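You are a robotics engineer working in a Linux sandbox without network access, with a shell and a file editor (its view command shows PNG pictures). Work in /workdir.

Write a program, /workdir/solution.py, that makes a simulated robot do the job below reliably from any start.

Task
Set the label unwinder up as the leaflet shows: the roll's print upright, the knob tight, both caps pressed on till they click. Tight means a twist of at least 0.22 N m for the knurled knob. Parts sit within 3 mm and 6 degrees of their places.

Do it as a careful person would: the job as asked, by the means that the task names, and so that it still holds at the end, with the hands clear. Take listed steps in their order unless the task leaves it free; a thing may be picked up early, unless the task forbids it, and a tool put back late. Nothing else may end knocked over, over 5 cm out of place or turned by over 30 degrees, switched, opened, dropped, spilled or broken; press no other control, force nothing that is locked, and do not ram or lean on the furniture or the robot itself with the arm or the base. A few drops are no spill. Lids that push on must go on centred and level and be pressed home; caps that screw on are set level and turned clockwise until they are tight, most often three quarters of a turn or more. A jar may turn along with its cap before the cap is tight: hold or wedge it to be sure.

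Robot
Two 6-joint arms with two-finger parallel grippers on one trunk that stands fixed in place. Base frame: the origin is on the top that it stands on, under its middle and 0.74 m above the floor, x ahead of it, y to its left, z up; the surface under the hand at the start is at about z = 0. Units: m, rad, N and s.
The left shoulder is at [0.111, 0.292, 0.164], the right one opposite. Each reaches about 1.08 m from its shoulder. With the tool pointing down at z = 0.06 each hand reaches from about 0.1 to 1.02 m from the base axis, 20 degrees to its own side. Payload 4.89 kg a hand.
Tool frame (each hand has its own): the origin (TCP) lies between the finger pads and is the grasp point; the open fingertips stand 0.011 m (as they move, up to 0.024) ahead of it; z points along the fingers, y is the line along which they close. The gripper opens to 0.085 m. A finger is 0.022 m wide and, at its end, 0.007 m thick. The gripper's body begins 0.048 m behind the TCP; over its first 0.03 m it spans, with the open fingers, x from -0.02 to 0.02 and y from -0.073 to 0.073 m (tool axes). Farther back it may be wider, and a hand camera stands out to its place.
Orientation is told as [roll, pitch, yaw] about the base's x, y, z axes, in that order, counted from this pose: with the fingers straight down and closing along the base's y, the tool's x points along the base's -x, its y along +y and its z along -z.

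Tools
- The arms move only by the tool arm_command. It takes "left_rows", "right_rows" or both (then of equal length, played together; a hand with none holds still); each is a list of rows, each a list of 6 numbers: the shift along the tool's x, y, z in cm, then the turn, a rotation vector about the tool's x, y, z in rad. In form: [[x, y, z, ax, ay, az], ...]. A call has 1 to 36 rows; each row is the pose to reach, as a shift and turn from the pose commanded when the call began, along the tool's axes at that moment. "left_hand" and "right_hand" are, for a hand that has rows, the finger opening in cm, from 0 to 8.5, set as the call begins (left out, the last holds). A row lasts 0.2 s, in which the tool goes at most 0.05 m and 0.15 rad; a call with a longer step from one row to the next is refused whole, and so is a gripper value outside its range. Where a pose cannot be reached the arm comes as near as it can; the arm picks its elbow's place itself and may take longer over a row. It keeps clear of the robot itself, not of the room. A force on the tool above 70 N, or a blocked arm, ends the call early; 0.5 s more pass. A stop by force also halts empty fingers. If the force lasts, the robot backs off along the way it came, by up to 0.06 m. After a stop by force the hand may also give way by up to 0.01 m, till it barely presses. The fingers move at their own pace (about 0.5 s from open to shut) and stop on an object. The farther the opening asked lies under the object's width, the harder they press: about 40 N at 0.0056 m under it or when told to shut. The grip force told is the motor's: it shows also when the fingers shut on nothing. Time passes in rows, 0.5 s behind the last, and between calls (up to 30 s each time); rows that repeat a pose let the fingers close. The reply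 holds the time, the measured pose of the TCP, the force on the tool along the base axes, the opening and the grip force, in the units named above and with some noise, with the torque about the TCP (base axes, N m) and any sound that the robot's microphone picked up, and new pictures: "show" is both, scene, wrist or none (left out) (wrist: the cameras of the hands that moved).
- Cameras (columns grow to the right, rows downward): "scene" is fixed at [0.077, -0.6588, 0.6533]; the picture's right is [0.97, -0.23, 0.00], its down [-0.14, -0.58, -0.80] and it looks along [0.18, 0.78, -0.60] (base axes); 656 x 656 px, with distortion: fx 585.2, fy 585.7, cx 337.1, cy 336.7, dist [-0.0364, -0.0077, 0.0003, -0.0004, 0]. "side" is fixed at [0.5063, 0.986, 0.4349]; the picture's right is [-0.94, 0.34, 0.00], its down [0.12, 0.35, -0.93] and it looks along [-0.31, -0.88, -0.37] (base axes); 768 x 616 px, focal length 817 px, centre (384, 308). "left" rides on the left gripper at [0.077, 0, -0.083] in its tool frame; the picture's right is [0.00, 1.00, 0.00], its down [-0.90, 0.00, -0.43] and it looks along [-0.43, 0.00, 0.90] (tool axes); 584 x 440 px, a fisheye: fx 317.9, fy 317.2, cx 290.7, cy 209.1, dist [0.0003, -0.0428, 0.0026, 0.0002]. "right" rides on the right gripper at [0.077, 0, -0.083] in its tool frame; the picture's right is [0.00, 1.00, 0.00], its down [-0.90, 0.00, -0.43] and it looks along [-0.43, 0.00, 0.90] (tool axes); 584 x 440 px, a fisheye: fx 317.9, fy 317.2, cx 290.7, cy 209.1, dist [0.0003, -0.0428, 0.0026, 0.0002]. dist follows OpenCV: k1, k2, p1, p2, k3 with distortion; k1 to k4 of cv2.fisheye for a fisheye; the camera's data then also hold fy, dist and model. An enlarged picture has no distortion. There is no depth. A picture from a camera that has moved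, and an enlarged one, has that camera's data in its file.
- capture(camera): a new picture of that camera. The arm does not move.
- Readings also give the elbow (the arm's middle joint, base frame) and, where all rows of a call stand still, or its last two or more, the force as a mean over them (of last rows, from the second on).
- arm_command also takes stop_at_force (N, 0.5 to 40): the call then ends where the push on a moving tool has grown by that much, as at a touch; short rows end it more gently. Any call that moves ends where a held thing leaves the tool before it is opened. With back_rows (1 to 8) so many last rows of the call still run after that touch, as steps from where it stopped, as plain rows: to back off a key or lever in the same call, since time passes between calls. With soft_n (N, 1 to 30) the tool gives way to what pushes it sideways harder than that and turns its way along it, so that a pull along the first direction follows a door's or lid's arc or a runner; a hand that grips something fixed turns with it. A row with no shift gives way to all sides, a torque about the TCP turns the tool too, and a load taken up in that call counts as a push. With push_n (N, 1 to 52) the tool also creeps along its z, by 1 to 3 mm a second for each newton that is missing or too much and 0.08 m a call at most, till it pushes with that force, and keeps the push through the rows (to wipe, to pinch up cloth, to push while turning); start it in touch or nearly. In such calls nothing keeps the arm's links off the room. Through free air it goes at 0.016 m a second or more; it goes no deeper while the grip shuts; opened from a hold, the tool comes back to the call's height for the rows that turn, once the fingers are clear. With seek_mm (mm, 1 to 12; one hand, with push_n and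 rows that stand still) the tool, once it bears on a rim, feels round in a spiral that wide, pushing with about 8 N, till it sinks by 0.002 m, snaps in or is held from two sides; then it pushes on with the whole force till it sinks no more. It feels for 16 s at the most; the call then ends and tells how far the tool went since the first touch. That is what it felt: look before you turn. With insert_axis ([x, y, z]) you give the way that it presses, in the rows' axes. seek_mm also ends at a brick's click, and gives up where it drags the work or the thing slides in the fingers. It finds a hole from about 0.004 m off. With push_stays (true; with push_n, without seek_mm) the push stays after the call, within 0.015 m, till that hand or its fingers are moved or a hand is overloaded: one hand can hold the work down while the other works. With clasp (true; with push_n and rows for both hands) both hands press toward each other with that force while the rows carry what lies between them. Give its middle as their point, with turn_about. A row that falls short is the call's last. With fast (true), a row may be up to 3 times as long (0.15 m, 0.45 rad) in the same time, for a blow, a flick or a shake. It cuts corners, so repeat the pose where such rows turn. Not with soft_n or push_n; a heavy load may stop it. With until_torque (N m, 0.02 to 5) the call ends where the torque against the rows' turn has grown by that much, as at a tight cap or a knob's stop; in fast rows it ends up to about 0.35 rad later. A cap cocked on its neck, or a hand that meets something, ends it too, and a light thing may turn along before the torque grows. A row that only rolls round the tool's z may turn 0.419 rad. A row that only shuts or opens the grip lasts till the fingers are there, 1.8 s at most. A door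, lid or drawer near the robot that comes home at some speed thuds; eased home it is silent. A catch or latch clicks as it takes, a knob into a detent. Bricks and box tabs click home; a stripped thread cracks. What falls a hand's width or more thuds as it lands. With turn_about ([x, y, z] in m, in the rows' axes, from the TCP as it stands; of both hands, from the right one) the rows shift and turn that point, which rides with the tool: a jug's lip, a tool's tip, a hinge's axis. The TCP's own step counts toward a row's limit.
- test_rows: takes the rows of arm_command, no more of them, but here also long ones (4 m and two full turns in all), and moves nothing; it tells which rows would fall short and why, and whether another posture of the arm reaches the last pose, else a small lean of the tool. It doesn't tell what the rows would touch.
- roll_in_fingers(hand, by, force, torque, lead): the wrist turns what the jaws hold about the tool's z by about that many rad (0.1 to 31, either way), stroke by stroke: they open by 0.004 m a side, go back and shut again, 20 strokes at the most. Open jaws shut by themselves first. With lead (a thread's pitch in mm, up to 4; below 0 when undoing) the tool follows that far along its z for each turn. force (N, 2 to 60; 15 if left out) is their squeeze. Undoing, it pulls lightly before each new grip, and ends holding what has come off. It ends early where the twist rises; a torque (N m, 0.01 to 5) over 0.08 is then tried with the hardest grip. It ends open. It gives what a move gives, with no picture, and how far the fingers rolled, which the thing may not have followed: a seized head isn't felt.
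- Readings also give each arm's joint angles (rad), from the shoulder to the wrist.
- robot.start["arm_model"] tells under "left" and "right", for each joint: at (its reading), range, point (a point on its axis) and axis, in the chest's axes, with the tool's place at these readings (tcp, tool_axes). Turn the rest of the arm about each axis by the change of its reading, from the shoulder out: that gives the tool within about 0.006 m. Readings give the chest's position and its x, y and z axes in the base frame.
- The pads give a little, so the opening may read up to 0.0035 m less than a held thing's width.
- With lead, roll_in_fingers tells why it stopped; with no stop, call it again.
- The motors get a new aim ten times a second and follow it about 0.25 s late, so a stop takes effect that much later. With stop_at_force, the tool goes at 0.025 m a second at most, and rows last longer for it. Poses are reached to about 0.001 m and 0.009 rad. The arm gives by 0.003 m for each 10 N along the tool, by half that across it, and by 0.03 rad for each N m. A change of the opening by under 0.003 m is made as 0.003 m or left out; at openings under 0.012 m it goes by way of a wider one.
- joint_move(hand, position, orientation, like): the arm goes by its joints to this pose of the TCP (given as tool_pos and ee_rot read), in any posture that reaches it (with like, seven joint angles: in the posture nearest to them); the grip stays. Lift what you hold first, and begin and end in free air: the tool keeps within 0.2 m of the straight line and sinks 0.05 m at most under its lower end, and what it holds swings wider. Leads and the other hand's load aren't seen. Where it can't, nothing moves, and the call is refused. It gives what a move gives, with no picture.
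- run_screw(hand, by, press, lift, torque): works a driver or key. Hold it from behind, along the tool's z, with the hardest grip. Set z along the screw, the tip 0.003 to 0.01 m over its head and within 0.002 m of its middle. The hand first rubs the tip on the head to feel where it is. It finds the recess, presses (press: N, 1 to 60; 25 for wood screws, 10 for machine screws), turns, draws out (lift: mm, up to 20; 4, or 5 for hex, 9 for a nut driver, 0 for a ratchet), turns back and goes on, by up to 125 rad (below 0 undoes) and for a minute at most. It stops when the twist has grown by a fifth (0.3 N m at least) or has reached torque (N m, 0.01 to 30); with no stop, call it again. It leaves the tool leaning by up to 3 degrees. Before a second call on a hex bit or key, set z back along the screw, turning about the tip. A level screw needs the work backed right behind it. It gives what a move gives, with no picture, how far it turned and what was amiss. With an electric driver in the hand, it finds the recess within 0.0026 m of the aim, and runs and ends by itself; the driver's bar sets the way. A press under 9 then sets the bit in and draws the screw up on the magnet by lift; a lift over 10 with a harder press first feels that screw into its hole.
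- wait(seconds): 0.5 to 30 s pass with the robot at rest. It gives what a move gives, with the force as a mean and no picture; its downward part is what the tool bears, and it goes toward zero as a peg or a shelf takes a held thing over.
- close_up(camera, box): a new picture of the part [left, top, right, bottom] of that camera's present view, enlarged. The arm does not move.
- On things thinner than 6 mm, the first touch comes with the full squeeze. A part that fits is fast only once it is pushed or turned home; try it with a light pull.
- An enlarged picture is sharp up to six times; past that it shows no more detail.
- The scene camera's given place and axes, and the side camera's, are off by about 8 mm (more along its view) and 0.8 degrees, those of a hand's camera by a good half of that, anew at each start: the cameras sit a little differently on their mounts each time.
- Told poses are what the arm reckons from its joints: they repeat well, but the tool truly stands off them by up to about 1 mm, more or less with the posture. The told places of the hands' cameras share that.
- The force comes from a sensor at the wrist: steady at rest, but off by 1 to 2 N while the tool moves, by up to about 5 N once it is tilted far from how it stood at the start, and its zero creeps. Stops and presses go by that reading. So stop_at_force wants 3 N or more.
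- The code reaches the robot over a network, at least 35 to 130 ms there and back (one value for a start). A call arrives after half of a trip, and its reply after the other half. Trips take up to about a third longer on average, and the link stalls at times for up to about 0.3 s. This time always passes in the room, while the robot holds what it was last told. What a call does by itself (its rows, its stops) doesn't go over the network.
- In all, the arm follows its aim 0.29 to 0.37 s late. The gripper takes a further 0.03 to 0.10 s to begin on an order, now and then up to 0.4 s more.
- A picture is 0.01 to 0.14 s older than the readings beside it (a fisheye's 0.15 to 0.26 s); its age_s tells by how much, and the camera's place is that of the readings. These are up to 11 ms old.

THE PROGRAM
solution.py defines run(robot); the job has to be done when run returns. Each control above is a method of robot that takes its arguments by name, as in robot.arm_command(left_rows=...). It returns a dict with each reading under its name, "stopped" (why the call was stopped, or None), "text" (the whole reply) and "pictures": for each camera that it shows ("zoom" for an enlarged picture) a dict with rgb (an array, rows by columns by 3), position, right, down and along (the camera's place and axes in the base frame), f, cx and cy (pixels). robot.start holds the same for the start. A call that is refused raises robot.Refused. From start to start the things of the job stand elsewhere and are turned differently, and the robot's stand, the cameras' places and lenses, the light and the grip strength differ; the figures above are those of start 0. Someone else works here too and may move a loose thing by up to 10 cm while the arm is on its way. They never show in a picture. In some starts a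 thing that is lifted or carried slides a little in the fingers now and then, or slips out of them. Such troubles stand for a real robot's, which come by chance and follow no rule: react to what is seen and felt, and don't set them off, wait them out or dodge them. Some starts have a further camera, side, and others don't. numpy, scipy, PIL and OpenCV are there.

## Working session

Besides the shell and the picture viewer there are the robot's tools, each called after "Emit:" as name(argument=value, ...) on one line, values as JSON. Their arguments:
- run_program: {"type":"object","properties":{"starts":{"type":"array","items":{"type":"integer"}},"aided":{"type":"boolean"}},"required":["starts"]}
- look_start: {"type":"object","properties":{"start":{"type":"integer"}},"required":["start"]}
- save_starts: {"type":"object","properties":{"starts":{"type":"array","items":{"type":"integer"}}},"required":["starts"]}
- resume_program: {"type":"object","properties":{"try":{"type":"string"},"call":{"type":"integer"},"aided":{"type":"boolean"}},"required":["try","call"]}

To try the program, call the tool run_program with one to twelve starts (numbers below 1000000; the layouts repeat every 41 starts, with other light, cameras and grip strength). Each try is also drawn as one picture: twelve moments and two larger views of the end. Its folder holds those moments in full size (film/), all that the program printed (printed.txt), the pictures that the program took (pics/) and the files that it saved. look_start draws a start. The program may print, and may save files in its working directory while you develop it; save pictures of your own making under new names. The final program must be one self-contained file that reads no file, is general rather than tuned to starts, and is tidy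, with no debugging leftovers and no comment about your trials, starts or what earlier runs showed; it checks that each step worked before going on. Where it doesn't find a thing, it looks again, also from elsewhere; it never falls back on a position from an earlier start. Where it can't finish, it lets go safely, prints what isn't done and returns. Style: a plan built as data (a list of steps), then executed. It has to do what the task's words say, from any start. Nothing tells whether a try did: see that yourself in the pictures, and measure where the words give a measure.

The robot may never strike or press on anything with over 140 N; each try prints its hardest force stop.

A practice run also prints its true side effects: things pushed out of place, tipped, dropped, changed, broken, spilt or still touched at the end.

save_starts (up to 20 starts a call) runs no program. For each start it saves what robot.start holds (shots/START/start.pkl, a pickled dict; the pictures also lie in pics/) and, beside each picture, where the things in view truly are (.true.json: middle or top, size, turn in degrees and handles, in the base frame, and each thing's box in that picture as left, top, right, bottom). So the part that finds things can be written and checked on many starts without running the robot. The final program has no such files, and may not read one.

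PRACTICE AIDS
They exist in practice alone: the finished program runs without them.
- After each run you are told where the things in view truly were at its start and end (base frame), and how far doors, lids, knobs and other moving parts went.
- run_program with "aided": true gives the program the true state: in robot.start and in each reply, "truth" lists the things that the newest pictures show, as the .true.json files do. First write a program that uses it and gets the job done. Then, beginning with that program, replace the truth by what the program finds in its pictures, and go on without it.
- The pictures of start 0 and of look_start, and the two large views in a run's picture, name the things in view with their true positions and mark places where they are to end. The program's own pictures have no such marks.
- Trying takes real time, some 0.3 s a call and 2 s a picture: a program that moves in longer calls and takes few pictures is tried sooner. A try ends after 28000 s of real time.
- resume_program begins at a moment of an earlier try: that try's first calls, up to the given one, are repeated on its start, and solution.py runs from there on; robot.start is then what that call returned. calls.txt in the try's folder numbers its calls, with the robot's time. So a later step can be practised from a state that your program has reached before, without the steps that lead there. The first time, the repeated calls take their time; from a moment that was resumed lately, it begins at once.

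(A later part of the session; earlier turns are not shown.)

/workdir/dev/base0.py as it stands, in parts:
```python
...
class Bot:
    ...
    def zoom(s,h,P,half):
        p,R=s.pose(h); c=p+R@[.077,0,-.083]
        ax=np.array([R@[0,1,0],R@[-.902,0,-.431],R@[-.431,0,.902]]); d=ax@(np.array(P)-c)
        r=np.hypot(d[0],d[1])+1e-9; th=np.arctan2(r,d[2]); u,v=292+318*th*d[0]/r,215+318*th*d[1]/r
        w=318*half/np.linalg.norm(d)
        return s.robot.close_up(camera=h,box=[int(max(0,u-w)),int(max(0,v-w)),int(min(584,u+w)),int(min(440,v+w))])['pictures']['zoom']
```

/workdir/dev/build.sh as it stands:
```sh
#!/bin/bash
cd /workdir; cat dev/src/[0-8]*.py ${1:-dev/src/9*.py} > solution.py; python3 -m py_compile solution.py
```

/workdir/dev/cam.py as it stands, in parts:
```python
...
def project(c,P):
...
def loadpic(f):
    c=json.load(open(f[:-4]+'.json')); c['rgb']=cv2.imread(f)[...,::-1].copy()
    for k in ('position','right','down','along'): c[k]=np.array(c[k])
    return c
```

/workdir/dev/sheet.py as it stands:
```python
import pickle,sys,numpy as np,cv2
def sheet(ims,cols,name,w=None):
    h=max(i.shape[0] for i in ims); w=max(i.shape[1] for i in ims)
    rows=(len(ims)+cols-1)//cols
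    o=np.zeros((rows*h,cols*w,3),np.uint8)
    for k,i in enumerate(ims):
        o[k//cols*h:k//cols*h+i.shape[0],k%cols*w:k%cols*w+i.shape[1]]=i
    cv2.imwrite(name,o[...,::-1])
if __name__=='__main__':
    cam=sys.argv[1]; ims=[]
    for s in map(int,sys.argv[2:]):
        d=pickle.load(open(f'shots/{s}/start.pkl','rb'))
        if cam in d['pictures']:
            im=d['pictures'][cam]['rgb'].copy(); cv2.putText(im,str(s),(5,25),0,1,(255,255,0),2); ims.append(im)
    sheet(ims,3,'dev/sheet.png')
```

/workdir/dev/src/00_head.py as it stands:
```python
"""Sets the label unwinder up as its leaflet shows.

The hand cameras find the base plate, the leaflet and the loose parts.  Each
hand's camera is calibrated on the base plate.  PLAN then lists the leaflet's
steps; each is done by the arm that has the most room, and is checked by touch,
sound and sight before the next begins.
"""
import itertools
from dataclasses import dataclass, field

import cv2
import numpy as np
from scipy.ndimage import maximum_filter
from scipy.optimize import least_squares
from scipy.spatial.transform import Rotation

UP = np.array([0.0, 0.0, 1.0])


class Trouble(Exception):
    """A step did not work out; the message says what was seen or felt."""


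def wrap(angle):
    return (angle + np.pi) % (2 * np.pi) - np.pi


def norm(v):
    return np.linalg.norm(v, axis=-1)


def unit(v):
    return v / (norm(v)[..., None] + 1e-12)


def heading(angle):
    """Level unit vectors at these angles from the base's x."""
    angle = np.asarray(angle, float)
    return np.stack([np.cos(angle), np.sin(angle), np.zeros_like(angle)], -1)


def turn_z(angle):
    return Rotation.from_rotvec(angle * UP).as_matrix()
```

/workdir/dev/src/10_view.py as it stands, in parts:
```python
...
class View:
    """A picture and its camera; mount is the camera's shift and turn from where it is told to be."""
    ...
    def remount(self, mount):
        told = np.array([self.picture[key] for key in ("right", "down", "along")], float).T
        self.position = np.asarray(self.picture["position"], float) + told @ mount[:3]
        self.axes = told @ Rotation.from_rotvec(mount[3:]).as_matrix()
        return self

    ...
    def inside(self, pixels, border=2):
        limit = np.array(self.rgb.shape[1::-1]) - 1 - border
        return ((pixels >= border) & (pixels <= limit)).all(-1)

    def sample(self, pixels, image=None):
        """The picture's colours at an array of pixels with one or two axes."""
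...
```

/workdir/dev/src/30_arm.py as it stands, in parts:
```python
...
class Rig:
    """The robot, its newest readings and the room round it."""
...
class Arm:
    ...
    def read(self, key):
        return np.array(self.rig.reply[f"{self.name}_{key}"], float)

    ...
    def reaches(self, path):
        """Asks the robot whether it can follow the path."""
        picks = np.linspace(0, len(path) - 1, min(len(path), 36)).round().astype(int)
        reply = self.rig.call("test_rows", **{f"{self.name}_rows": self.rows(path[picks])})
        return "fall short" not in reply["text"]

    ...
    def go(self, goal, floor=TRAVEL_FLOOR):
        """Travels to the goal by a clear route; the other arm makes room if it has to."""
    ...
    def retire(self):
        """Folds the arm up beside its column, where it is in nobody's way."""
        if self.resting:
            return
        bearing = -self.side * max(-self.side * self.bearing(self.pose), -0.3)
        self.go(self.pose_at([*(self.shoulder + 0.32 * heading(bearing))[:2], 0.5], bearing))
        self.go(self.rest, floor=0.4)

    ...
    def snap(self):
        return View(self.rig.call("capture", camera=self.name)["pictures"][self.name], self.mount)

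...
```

Emit:
run_program(starts=[0], aided=true)

```text
start 0: the program ran to its end; ended at 42 s after 34 calls; force stops 0; side effects: none; picture: runs/007_start0/film.png
truly, at the start (base frame, m): hub flange middle [0.144, 0.11, 0.025], turned -95.0 degrees; basil label roll middle [0.249, 0.262, 0.023], turned 13.0 degrees; cover flange middle [0.459, 0.399, 0.009], turned -129.0 degrees; guide roller middle [0.314, -0.133, 0.025], turned -171.0 degrees; guide roller middle [0.479, 0.079, 0.025], turned 1.0 degrees; peel plate middle [0.424, -0.141, 0.036], turned -77.0 degrees; knurled knob middle [0.298, 0.458, 0.009], turned -140.0 degrees; retaining cap middle [0.199, -0.006, 0.008], turned -132.0 degrees; retaining cap middle [0.5, -0.201, 0.008], turned 179.0 degrees; leaflet middle [0.632, 0.089, 0.133], turned -90.0 degrees; plate stand middle [0.424, -0.141, 0.008], turned -77.0 degrees
truly, at the end (base frame, m): hub flange middle [0.144, 0.11, 0.025], turned -95.0 degrees; basil label roll middle [0.249, 0.262, 0.023], turned 13.0 degrees; cover flange middle [0.459, 0.399, 0.009], turned -129.0 degrees; guide roller middle [0.314, -0.133, 0.025], turned -171.0 degrees; guide roller middle [0.479, 0.079, 0.025], turned 1.0 degrees; peel plate middle [0.424, -0.141, 0.036], turned -77.0 degrees; knurled knob middle [0.298, 0.458, 0.009], turned -140.0 degrees; retaining cap middle [0.199, -0.006, 0.008], turned -132.0 degrees; retaining cap middle [0.5, -0.201, 0.008], turned 179.0 degrees; plate stand middle [0.424, -0.141, 0.008], turned -77.0 degrees; thick roller middle [0.31, -0.342, 0.03], turned -90.0 degrees; leaflet middle [0.632, 0.089, 0.133], turned -90.0 degrees; thinnest roller middle [0.31, -0.4, 0.03],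 turned -90.0 degrees; thumb nut middle [0.435, -0.415, 0.009], turned -90.0 degrees; roller rack middle [0.31, -0.43, 0.017], turned -90.0 degrees; thickest roller middle [0.31, -0.458, 0.03], turned -90.0 degrees
arr [0.  0.2 0.2 0.  0. ] [1.2 1.1 0.4]
wait [ 0.   0.2 -0.3  0.   0. ] [1.2 0.7 0.3]
wait [ 0.   0.2 -0.3  0.   0. ] [0.9 0.8 0.4]
wait [ 0.   0.2 -0.3  0.   0. ] [0.9 0.7 0.4]
wait3 [ 0.   0.2 -0.3  0.   0. ] [1.1 0.9 0.2]
zero [ 0.   0.2 -0.3  0.   0. ] [1.  0.7 0.4]
zero [ 0.   0.2 -0.3  0.   0. ] [1.1 0.6 0.5]
[2, 0, 0, 0, 0, 0] [-19.7   0.    0.2   0.   -2. ] [0.6 0.3 0.3]
   wait [-19.5   0.1   0.3   0.    0. ] [0.6 0.3 0.5]
[-2, 0, 0, 0, 0, 0] [-0.1  0.1  0.4  0.   2. ] [-0.1 -0.4  0.4]
   wait [-0.2  0.1  0.5  0.   0. ] [-0.2 -0.2  0.5]
[0, 2, 0, 0, 0, 0] [-0.3 19.6 -0.3  0.   0. ] [ 0.  -0.2  0.5]
   wait [-0.1 20.  -0.3  0.   0. ] [ 0.1 -0.3  0.1]
[0, -2, 0, 0, 0, 0] [-0.3  0.4 -0.4  0.   0. ] [-0.4  0.3  0.7]
   wait [-0.3  0.3 -0.4  0.   0. ] [-0.4  0.7  0.6]
[0, 0, 2, 0, 0, 0] [ -0.5   0.1 -19.8   0.    0. ] [-0.3  0.5  0.4]
   wait [ -0.5   0.1 -19.7   0.    0. ] [-0.2  0.4  0.4]
[0, 0, -2, 0, 0, 0] [-0.7 -0.1  0.1  0.   0. ] [-0.5 -0.6  0. ]
   wait [-0.6  0.   0.1  0.   0. ] [-0.5 -0.6 -0.1]
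[0, 0, 0, 0, 0, 0.1] [ -0.6   0.    0.1 -98.    0. ] [0.  0.3 0.6]
   wait [ -0.6   0.    0.1 -98.    0. ] [-0.2  0.5  0.4]
[0, 0, 0, 0, 0, -0.1] [-0.6  0.   0.  -2.   0. ] [-0.5  0.5  0.4]
   wait [-0.6  0.   0.  -2.   0. ] [-0.4  0.5  0.4]
small [-0.6  0.   0.  -2.   0. ] [-0.4  0.5  0.3]
small [-0.6  0.   0.  -2.   0. ] [-0.3  0.6  0.4]
small [-0.6 -0.1  0.  -2.   0. ] [-0.4  0.5  0.4]
small [-0.6  0.   0.  -2.   0. ] [-0.2  0.4  0.5]
small [ -1.4   0.3   0.  -10.    0. ] [-0.1  0.   1.3]
smallback [ -1.4   0.3   0.  -10.    0. ] [-0.2  0.   1.3]
smallback [-0.7 -0.2  0.  -2.   0. ] [ 0.4 -0.2  0.6]
smallback [-0.7 -0.2  0.  -2.   0. ] [ 0.3 -0.2  0.3]
smallback [-0.8 -0.2  0.  -2.   0. ] [ 0.3 -0.2  0.5]
smallback [-0.7 -0.2  0.  -2.   0. ] [ 0.2 -0.2  0.5]
```

```bash
cd /workdir; cat > dev/src/12_fit.py <<'E'
# ---------------------------------------------------------------- fitting shapes to edges
# A placing is [x, y, z, tilt about x, tilt about y, yaw] of a thing's foot.

def placing(x, y, z=0.0, yaw=0.0):
    return np.array([x, y, z, 0.0, 0.0, yaw])


def placing_axes(place):
    return Rotation.from_euler("xyz", place[3:]).as_matrix()


def placed(place, points):
    return np.asarray(points) @ placing_axes(place).T + place[:3]


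def ring(radius, z, count=36, centre=(0.0, 0.0)):
    """Points on a level circle and the circle's direction at each."""
    angles = (np.arange(count) + 0.5) * 2 * np.pi / count
    return np.hstack([radius * heading(angles) + [*centre, z], heading(angles + np.pi / 2)])


def line(start, end, count):
    """Points on a straight edge, short of its ends, and its direction at each."""
    start, end = np.array(start, float), np.array(end, float)
    points = start + ((np.arange(count) + 0.5) / count)[:, None] * (end - start)
    return np.hstack([points, np.tile(unit(end - start), (count, 1))])


@dataclass
class Shape:
    """The edges of a thing: level circles, round rods with two flanks, and boxes."""
    rings: list = field(default_factory=list)       # x, y, radius, z, number of points
    rods: list = field(default_factory=list)        # x, y, radius, foot, top
    boxes: list = field(default_factory=list)       # x, half length, half width, foot, top

    def edges(self, eye):
        """Points on the edges seen from the eye (in the thing's frame) with their directions."""
        edges = [ring(radius, z, count, (x, y)) for x, y, radius, z, count in self.rings]
        for x, y, radius, foot, top in self.rods:
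            bearing = np.arctan2(eye[1] - y, eye[0] - x)
            spread = np.arccos(min(radius / np.hypot(eye[0] - x, eye[1] - y), 1))
            if top - foot > 0.008 and spread > 0.9:
                for flank in radius * heading([bearing - spread, bearing + spread]):
                    edges.append(line(flank + [x, y, foot], flank + [x, y, top], int((top - foot) / 0.006) + 2))
        for x, length, width, foot, top in self.boxes:
            corners = np.array([[x - length, -width, 0], [x + length, -width, 0],
                                [x + length, width, 0], [x - length, width, 0]])
            for start, end in zip(corners, np.roll(corners, -1, 0)):
                faces_eye = np.cross(end - start, UP) @ (eye - start) > 0
                z = foot if faces_eye and foot == 0 else top
                edges.append(line(start + z * UP, end + z * UP, int(np.sqrt(norm(end - start)) * 70)))
        edges = np.vstack(edges)
        return edges[self.in_sight(edges[:, :3], eye)]

    def in_sight(self, points, eye):
        seen = np.ones(len(points), bool)
        run = (eye - points)[:, :2] / np.maximum(eye[2] - points[:, 2:], 1e-4)
        for x, y, radius, foot, top in self.rods:
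            start = points[:, :2] - [x, y]
            nearest = -(start * run).sum(1) / ((run ** 2).sum(1) + 1e-12)
            rise = np.clip(nearest, np.maximum(foot - points[:, 2], 0), top - points[:, 2])
            seen &= (points[:, 2] >= top - 1e-5) | (norm(start + rise[:, None] * run) > radius - 0.0001)
        return seen

    def outline(self, view, place):
        return self.edges((view.position - place[:3]) @ placing_axes(place))


def edge_pixels(view, place, edges):
    """Where the edges lie in the picture, and their directions there."""
    pixels = view.project(placed(place, edges[:, :3]))
    return pixels, unit(view.project(placed(place, edges[:, :3] + 1e-4 * edges[:, 3:])) - pixels)


def nearest_edges(view, place, edges, reach):
    """The strongest step in colour across each edge within reach (m): found, its pixel, its normal."""
    pixels, along = edge_pixels(view, place, edges)
    across = along[:, ::-1] * [-1, 1]
    reach = max(reach * view.picture["f"] / norm(place[:3] - view.position), 1.5)
    offsets = np.arange(-int(2 * reach) - 6, int(2 * reach) + 7) / 2
    grid = pixels[:, None] + offsets[:, None] * across[:, None]
    profile = sum(view.sample(grid + shift * along[:, None]) for shift in (-2, -1, 0, 1, 2)) / 5
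    slope = norm(gaussian_filter1d(np.sqrt(profile + 8), 1.8, axis=1, order=1))
    peaks = (slope[:, 1:-1] >= slope[:, :-2]) & (slope[:, 1:-1] > slope[:, 2:]) & (np.abs(offsets[1:-1]) <= reach)
    merit = peaks * np.sqrt(slope[:, 1:-1]) * np.exp(-0.7 * (offsets[1:-1] / reach) ** 2)
    best, row = merit.argmax(1) + 1, np.arange(len(edges))
    before, at, after = slope[row, best - 1], slope[row, best], slope[row, best + 1]
    offset = offsets[best] + 0.25 * (after - before) / np.maximum(2 * at - before - after, 1e-9)
    found = (merit.max(1) > 0) & (at > 0.03) & view.inside(pixels, 4)
    return found, pixels + offset[:, None] * across, across


def fit(shape, views, place, freedom, reaches, mount=None, mount_freedom=np.zeros(6)):
    """Fits a placing, and the camera's mount if it is left free, to the edges in the views.

    The freedoms tell how far each number may be off.  Gives the placing, the
    mount and the share of the shape's edges that were met.
    """
    guess = np.r_[place, np.zeros(6) if mount is None else mount]
    freedom = np.r_[freedom, mount_freedom]
    free, values = freedom > 0, guess.copy()

    def misfits(change, matches):
        values[free] = guess[free] + change * freedom[free]
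        gaps = []
        for view, points, pixels, across in matches:
            if mount is not None:
                view.remount(values[6:])
            gaps.append(((view.project(placed(values[:6], points)) - pixels) * across).sum(1)
                        * norm(values[:3] - view.position) / view.picture["f"])
        return np.concatenate(gaps)

    change = np.zeros(free.sum())
    for reach in reaches:
        matches, total = [], 0
        for view in views:
            edges = shape.outline(view, values[:6])
            found, pixels, across = nearest_edges(view, values[:6], edges, reach)
            matches.append((view, edges[found, :3], pixels[found], across[found]))
            total += len(edges)
        change = least_squares(lambda c: np.r_[misfits(c, matches) / (0.3 * reach), 0.3 * c], change,
                               loss="cauchy", max_nfev=15).x
        gaps = misfits(change, matches)
    return values[:6].copy(), values[6:].copy(), np.sum(np.abs(gaps) < 0.6 * reaches[-1]) / max(total, 1)


E
sed -i 's/from scipy.ndimage import maximum_filter/from scipy.ndimage import gaussian_filter1d, maximum_filter/' dev/src/00_head.py
cat > dev/L.py <<'E'
import sys,glob,json,time,pickle; sys.path.insert(0,'/workdir/dev')
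from cam import loadpic, things, start
from sheet import sheet
for f in sorted(glob.glob('/workdir/dev/src/[0-8]*.py')): exec(compile(open(f).read(),f,'exec'))
np.set_printoptions(suppress=True,linewidth=200,precision=4)
def draw(view,shape,place,reach=None,k=1):
    im=cv2.resize(view.rgb.astype(np.uint8),None,fx=k,fy=k,interpolation=cv2.INTER_CUBIC); e=shape.outline(view,place); px,_=edge_pixels(view,place,e)
    for p in px:
        if np.abs(p).max()<2000: cv2.circle(im,tuple((((p+.5)*k-.5)*16).astype(int)),16,(255,0,255),-1,cv2.LINE_AA,4)
    return im
E
cat > dev/t5.py <<'E'
from L import *
V=[View(loadpic(f)) for f in sorted(glob.glob('runs/004_start0/pics/*zoom.png'))]
G=dict(L=.14,W=.072,T=.008,sx=-.067,sy=0.,scr=.012,scz=.014,sr=.006,sh=.083,tr=.004,ttr=.003,tz=.094,wx=.062,wy=-.036,bx=.031,by=.041,pcr=.008,pcz=.014,pr=.004,ph=.064,ptr=.002,ptz=.074,hx=.115,hl=.009,hw=.038,hz=.026,hg=.002)
def mk(g):
    rings=[(g['sx'],g['sy'],g['scr'],g['scz'],36),(g['sx'],g['sy'],g['ttr'],g['tz'],16)]
    rods=[(g['sx'],g['sy'],g['sr'],g['scz'],g['sh']),(g['sx'],g['sy'],g['tr'],g['sh'],g['tz']-.001)]
    for x,y in((g['wx'],g['wy']),(g['bx'],g['by'])):
        rings+=[(x,y,g['pcr'],g['pcz'],24),(x,y,g['ptr'],g['ptz'],12)]; rods+=[(x,y,g['pr'],g['pcz'],g['ph'])]
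    return Shape(rings,rods,[(0,g['L'],g['W'],0,g['T']),(g['hx'],g['hl'],g['hw'],.008,g['hz'])])
S=mk(G)
p,m,q=fit(S,V,placing(.3337,.0569,0,-np.pi/2),[.01,.01,0,0,0,.05],[.004,.003,.002,.001,.001],np.zeros(6),[.004]*3+[.01]*3); print(p,m,q)
# free geometry
keys=list(G); x=np.array([G[k] for k in keys]); 
for reach in (.002,.0015,.001,.0007,.0005):
    g=dict(zip(keys,x)); S=mk(g); M=[]
    for v in V:
        v.remount(m); eye=(v.position-p[:3])@placing_axes(p)
        def alle(S,eye=eye):
            S2=Shape(S.rings,S.rods,S.boxes); S2.in_sight=lambda P,e: np.ones(len(P),bool); return S2.edges(eye)
        e=alle(S); J=[]
        for i in range(len(x)):
            x2=x.copy(); x2[i]+=1e-7; e2=alle(mk(dict(zip(keys,x2)))); J.append((e2-e)[:,:3]/1e-7 if len(e2)==len(e) else np.zeros((len(e),3)))
        J=np.array(J); f,px,ac=nearest_edges(v,p,e,reach); f&=S.in_sight(e[:,:3],eye)
        M.append((v,e[f,:3],J[:,f],px[f],ac[f]))
    def res(c):
        pp=p.copy(); pp[[0,1,5]]+=c[:3]*[.001,.001,.01]; mm=m+c[3:9]*.001; o=[]
        for v,P,J,px,ac in M:
            v.remount(mm); o.append(((v.project(placed(pp,P+np.einsum('i,ijk->jk',c[9:]*.001,J)))-px)*ac).sum(1)*norm(pp[:3]-v.position)/v.picture['f']/(.3*reach))
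        return np.r_[np.concatenate(o),c*.3]
    r=least_squares(res,np.zeros(9+len(x)),loss='cauchy',max_nfev=10); c=r.x
    p[[0,1,5]]+=c[:3]*[.001,.001,.01]; m=m+c[3:9]*.001; x=x+c[9:]*.001
    print(reach,np.median(np.abs(r.fun))*.3*reach*1000)
print(p,m,{k:round(float(v*1000),2) for k,v in zip(keys,x)})
S=mk(dict(zip(keys,x)))
sheet([draw(V[i].remount(m),S,p) for i in (4,5,7,8,10,11)],3,'dev/sheet.png')
E
python3 dev/t5.py
```

```text
[ 0.3347  0.0557  0.      0.      0.     -1.569 ] [ 0.0007  0.0011  0.0002  0.0043 -0.0057  0.0005] 0.32480995162404974
0.002 0.26754651594755996
0.0015 0.10796200360150533
0.001 0.08605616438782024
0.0007 0.08207045697498527
0.0005 0.07432504988480243
[ 0.3344  0.055   0.      0.      0.     -1.5679] [-0.0005 -0.1188  0.2569  0.0073 -0.0035  0.001 ] {'L': 133.44, 'W': 69.21, 'T': -265.88, 'sx': -64.37, 'sy': -0.1, 'scr': 13.47, 'scz': -257.83, 'sr': 5.74, 'sh': 5.2, 'tr': 4.43, 'ttr': 3.26, 'tz': -100.97, 'wx': 58.65, 'wy': -34.78, 'bx': 29.14, 'by': 39.31, 'pcr': 7.57, 'pcz': -257.64, 'pr': 3.78, 'ph': 44.76, 'ptr': 2.56, 'ptz': -120.64, 'hx': 112.07, 'hl': 9.29, 'hw': 36.93, 'hz': -250.77, 'hg': 2.0}
```

View /workdir/dev/sheet.png

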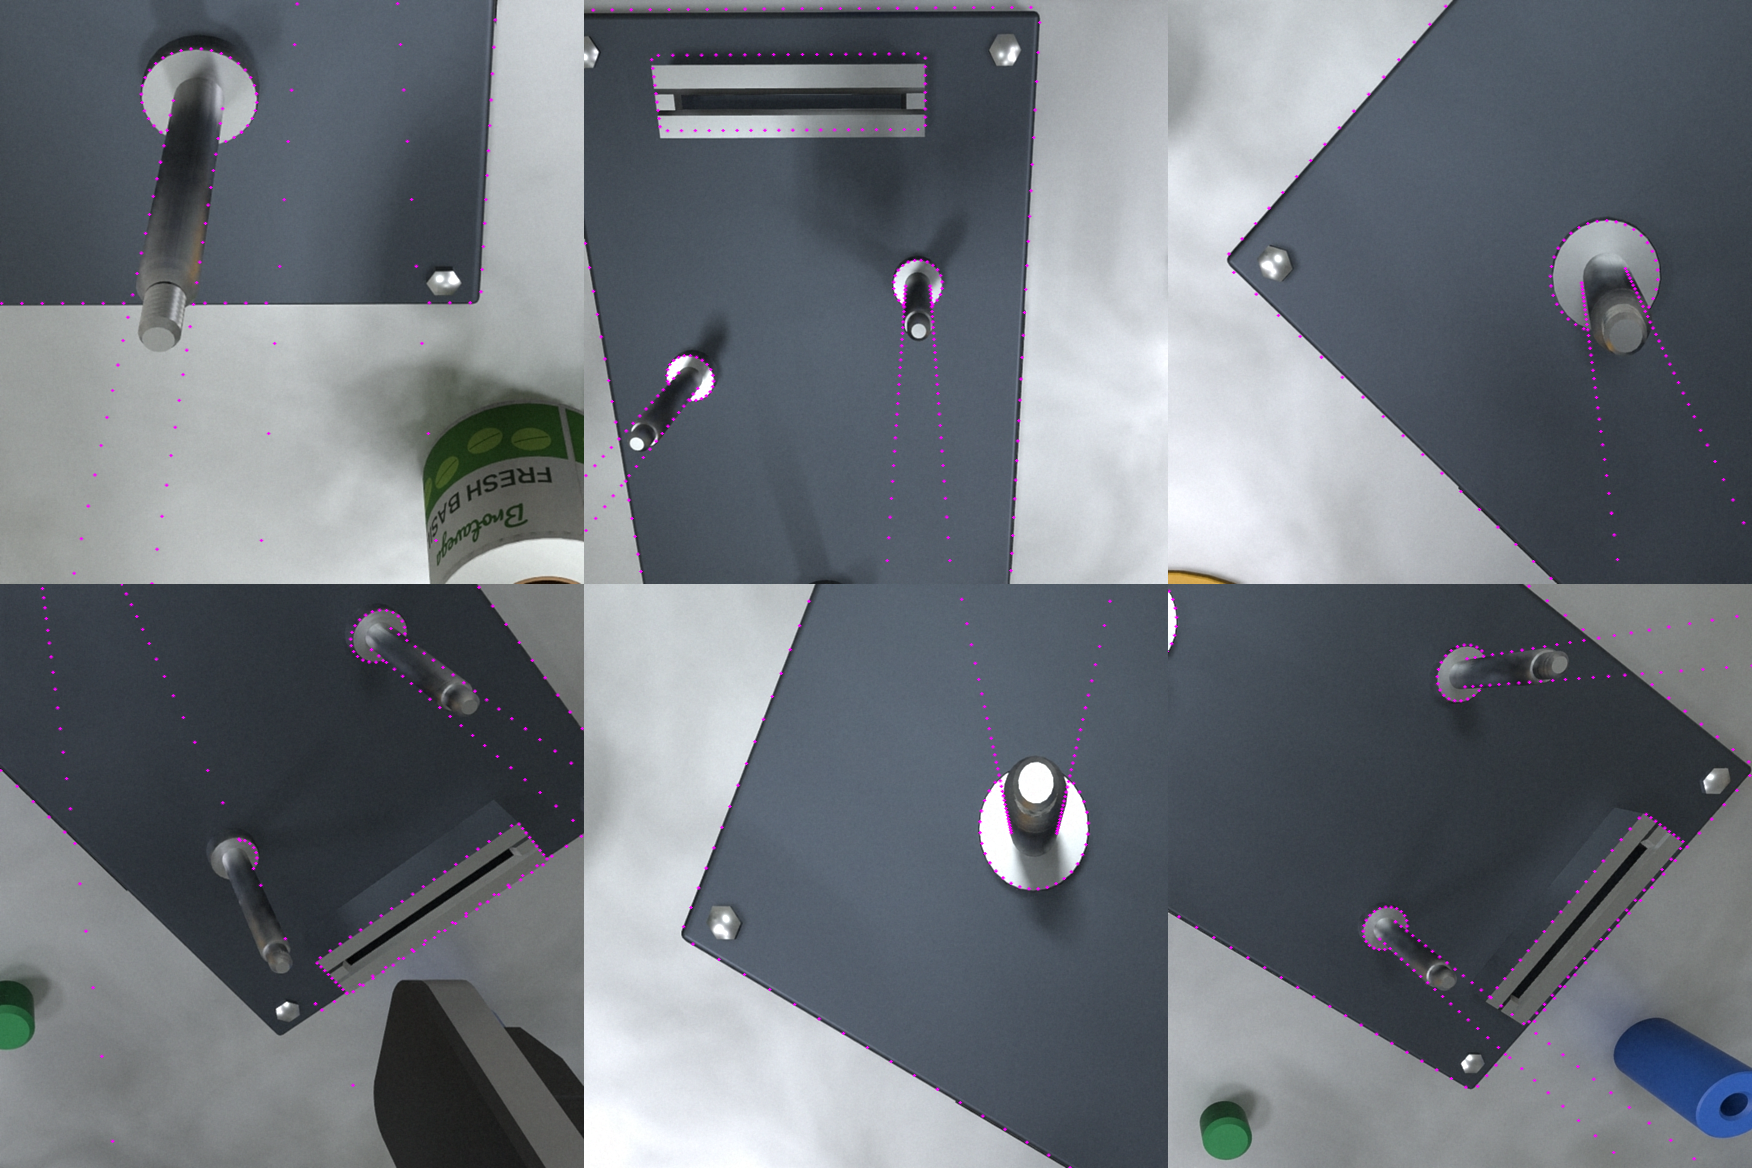

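```bash
cd /workdir; python3 - <<'E'
p='dev/src/12_fit.py'; s=open(p).read()
i=s.index('def fit(')
s=s[:i]+'''def fit(shape, views, place, freedom, reaches, mount=None, mount_freedom=np.zeros(6)):
    """Fits a placing, and the camera's mount if it is left free, to the edges in the views.

    The freedoms tell how far each number may be off.  Gives the placing, the
    mount and the share of the shape's edges that were met.
    """
    guess = np.r_[place, np.zeros(6) if mount is None else mount]
    basis = np.diag(np.r_[freedom, mount_freedom])
    basis = basis[basis.any(1)]

    def misfits(values):
        if mount is not None:
            for view in views:
                view.remount(values[6:])
        return np.concatenate([((view.project(placed(values[:6], points)) - pixels) * across).sum(1)
                               for view, points, pixels, across in matches])

    change = np.zeros(len(basis))
    for reach in reaches:
        values, matches, total = guess + change @ basis, [], 0
        for view in views:
            edges = shape.outline(view, values[:6])
            found, pixels, across = nearest_edges(view, values[:6], edges, reach)
            pixel_size = norm(values[:3] - view.position) / view.picture["f"]
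            matches.append((view, edges[found, :3], pixels[found], across[found] * pixel_size))
            total += len(edges)
        gaps = misfits(values)
        slopes = np.array([misfits(values + 1e-3 * row) - gaps for row in basis]).T / 1e-3
        step = np.zeros(len(basis))
        for _ in range(8):
            weights = 1 / ((0.3 * reach) ** 2 + (gaps + slopes @ step) ** 2)
            step = -np.linalg.solve(slopes.T * weights @ slopes + np.eye(len(basis)),
                                    slopes.T * weights @ gaps + change)
        change += step
        gaps = misfits(guess + change @ basis)
    values = guess + change @ basis
    return values[:6], values[6:], np.sum(np.abs(gaps) < 0.6 * reaches[-1]) / max(total, 1)


'''
open(p,'w').write(s)
p='dev/t5.py'; s=open(p).read()
s=s.replace("*norm(pp[:3]-v.position)/v.picture['f']","*.28/v.picture['f']")
s=s.replace("V=[View(loadpic(f)) for f in sorted(glob.glob('runs/004_start0/pics/*zoom.png'))]","V=[View(loadpic(f)) for f in sorted(glob.glob('runs/004_start0/pics/*zoom.png'))+sorted(glob.glob('runs/006_start0/pics/0[12]*right.png'))]")
s=s.replace("L=.14,W=.072,T=.008,sx=-.067,sy=0.,scr=.012,scz=.014","L=.137,W=.071,T=.008,sx=-.066,sy=0.,scr=.0135,scz=.014").replace("wx=.062,wy=-.036,bx=.031,by=.041","wx=.061,wy=-.036,bx=.030,by=.040").replace("ptr=.002","ptr=.0022")
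s=s.replace("(.002,.0015,.001,.0007,.0005)","(.003,.002,.0015,.001,.0007,.0005)").replace("for i in (4,5,7,8,10,11)],3,","for i in (1,4,5,8)],2,")
open(p,'w').write(s)
E
sed -i '/least_squares/d' dev/src/00_head.py; sed -i '1a from scipy.optimize import least_squares' dev/L.py; python3 dev/t5.py
```

```text
[ 0.3346  0.0551  0.      0.      0.     -1.5672] [-0.0023  0.      0.0022  0.0023  0.0033  0.0036] 0.38446507083536885
0.003 0.24559812747389864
0.002 0.1981138101573848
0.0015 0.18264422714441206
0.001 0.17686746735070388
0.0007 0.17528642335147868
0.0005 0.1697123207797651
[ 0.3341  0.0555  0.      0.      0.     -1.5688] [-0.0017 -0.0009  0.0054  0.0021  0.0019  0.004 ] {'L': 134.7, 'W': 69.79, 'T': 9.55, 'sx': -65.05, 'sy': 0.15, 'scr': 13.67, 'scz': 16.79, 'sr': 5.94, 'sh': 83.16, 'tr': 3.9, 'ttr': 3.0, 'tz': 94.48, 'wx': 59.97, 'wy': -34.92, 'bx': 30.04, 'by': 40.1, 'pcr': 7.67, 'pcz': 16.48, 'pr': 3.95, 'ph': 64.11, 'ptr': 1.88, 'ptz': 74.39, 'hx': 111.99, 'hl': 9.17, 'hw': 37.12, 'hz': 26.66, 'hg': 2.0}
```

View /workdir/dev/sheet.png

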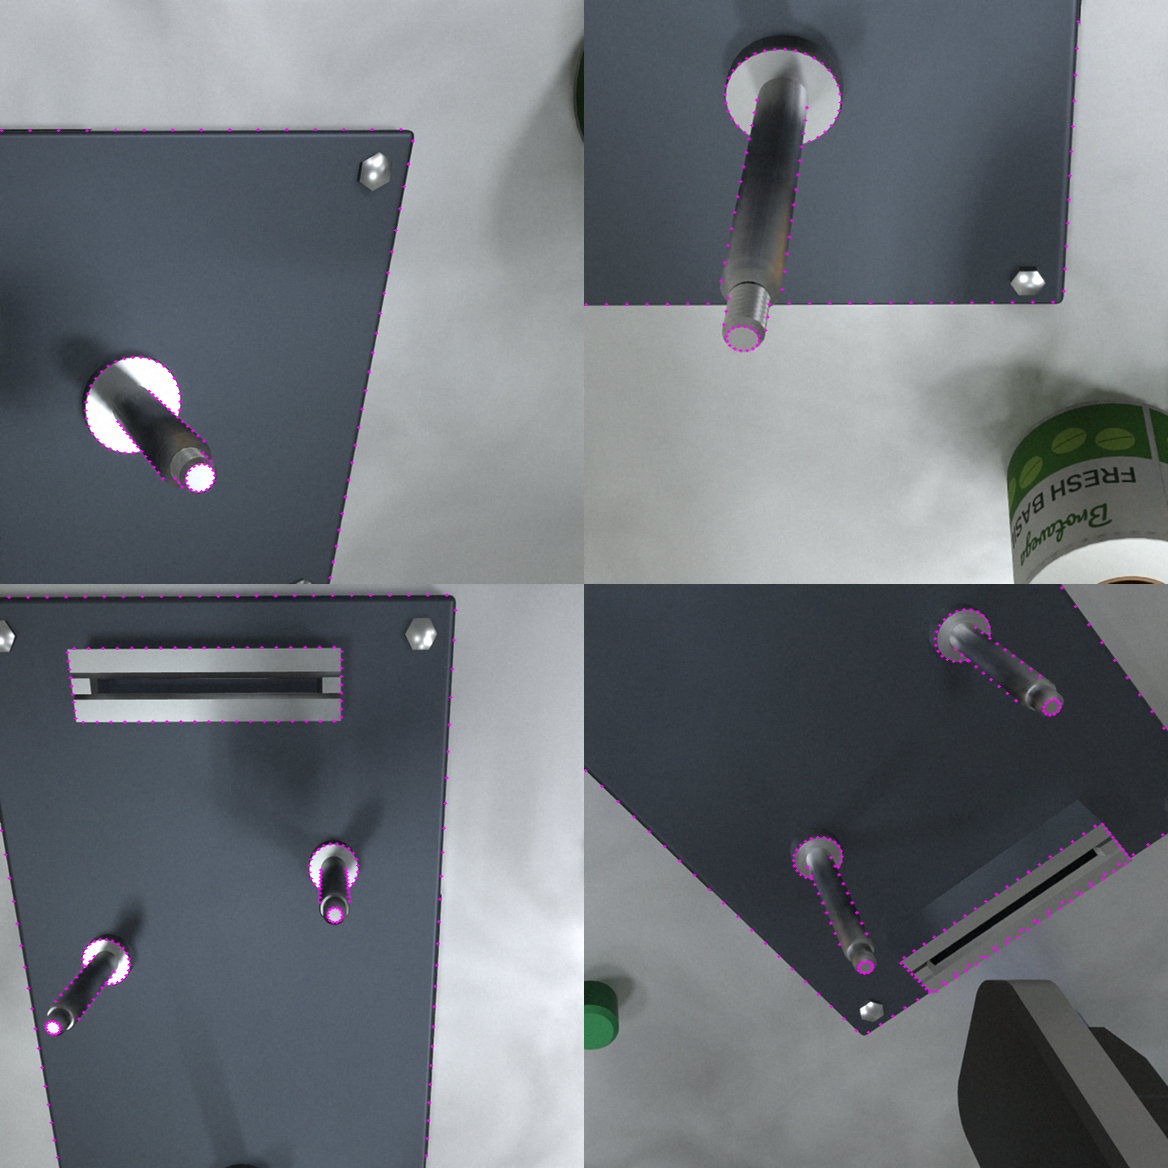

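```bash
cd /workdir; cat > dev/x3.py <<'E'
import pickle
SURVEY={'right':[(.33,-.2,0,0),(.40,-.18,0,.42),(.40,.05,0,.42),(.33,.05,0,0),(.33,.28,0,0),(.25,.22,1.3,.1)],
'left':[(.33,.2,0,0),(.36,.47,0,0),(.42,.45,0,.42),(.40,.70,0,.42),(.33,.72,0,0)]}
def run(robot):
    rig=Rig(robot); R,L=rig.right,rig.left
    for A in (R,L):
        A.other.retire()
        for x,y,yaw,lean in SURVEY[A.name]:
            try: A.go(np.array([x,y,.39,yaw,lean]),floor=.29); A.snap()
            except Trouble as e: print(x,y,e)
E
dev/build.sh dev/x3.py
```

```text
(no output)
```

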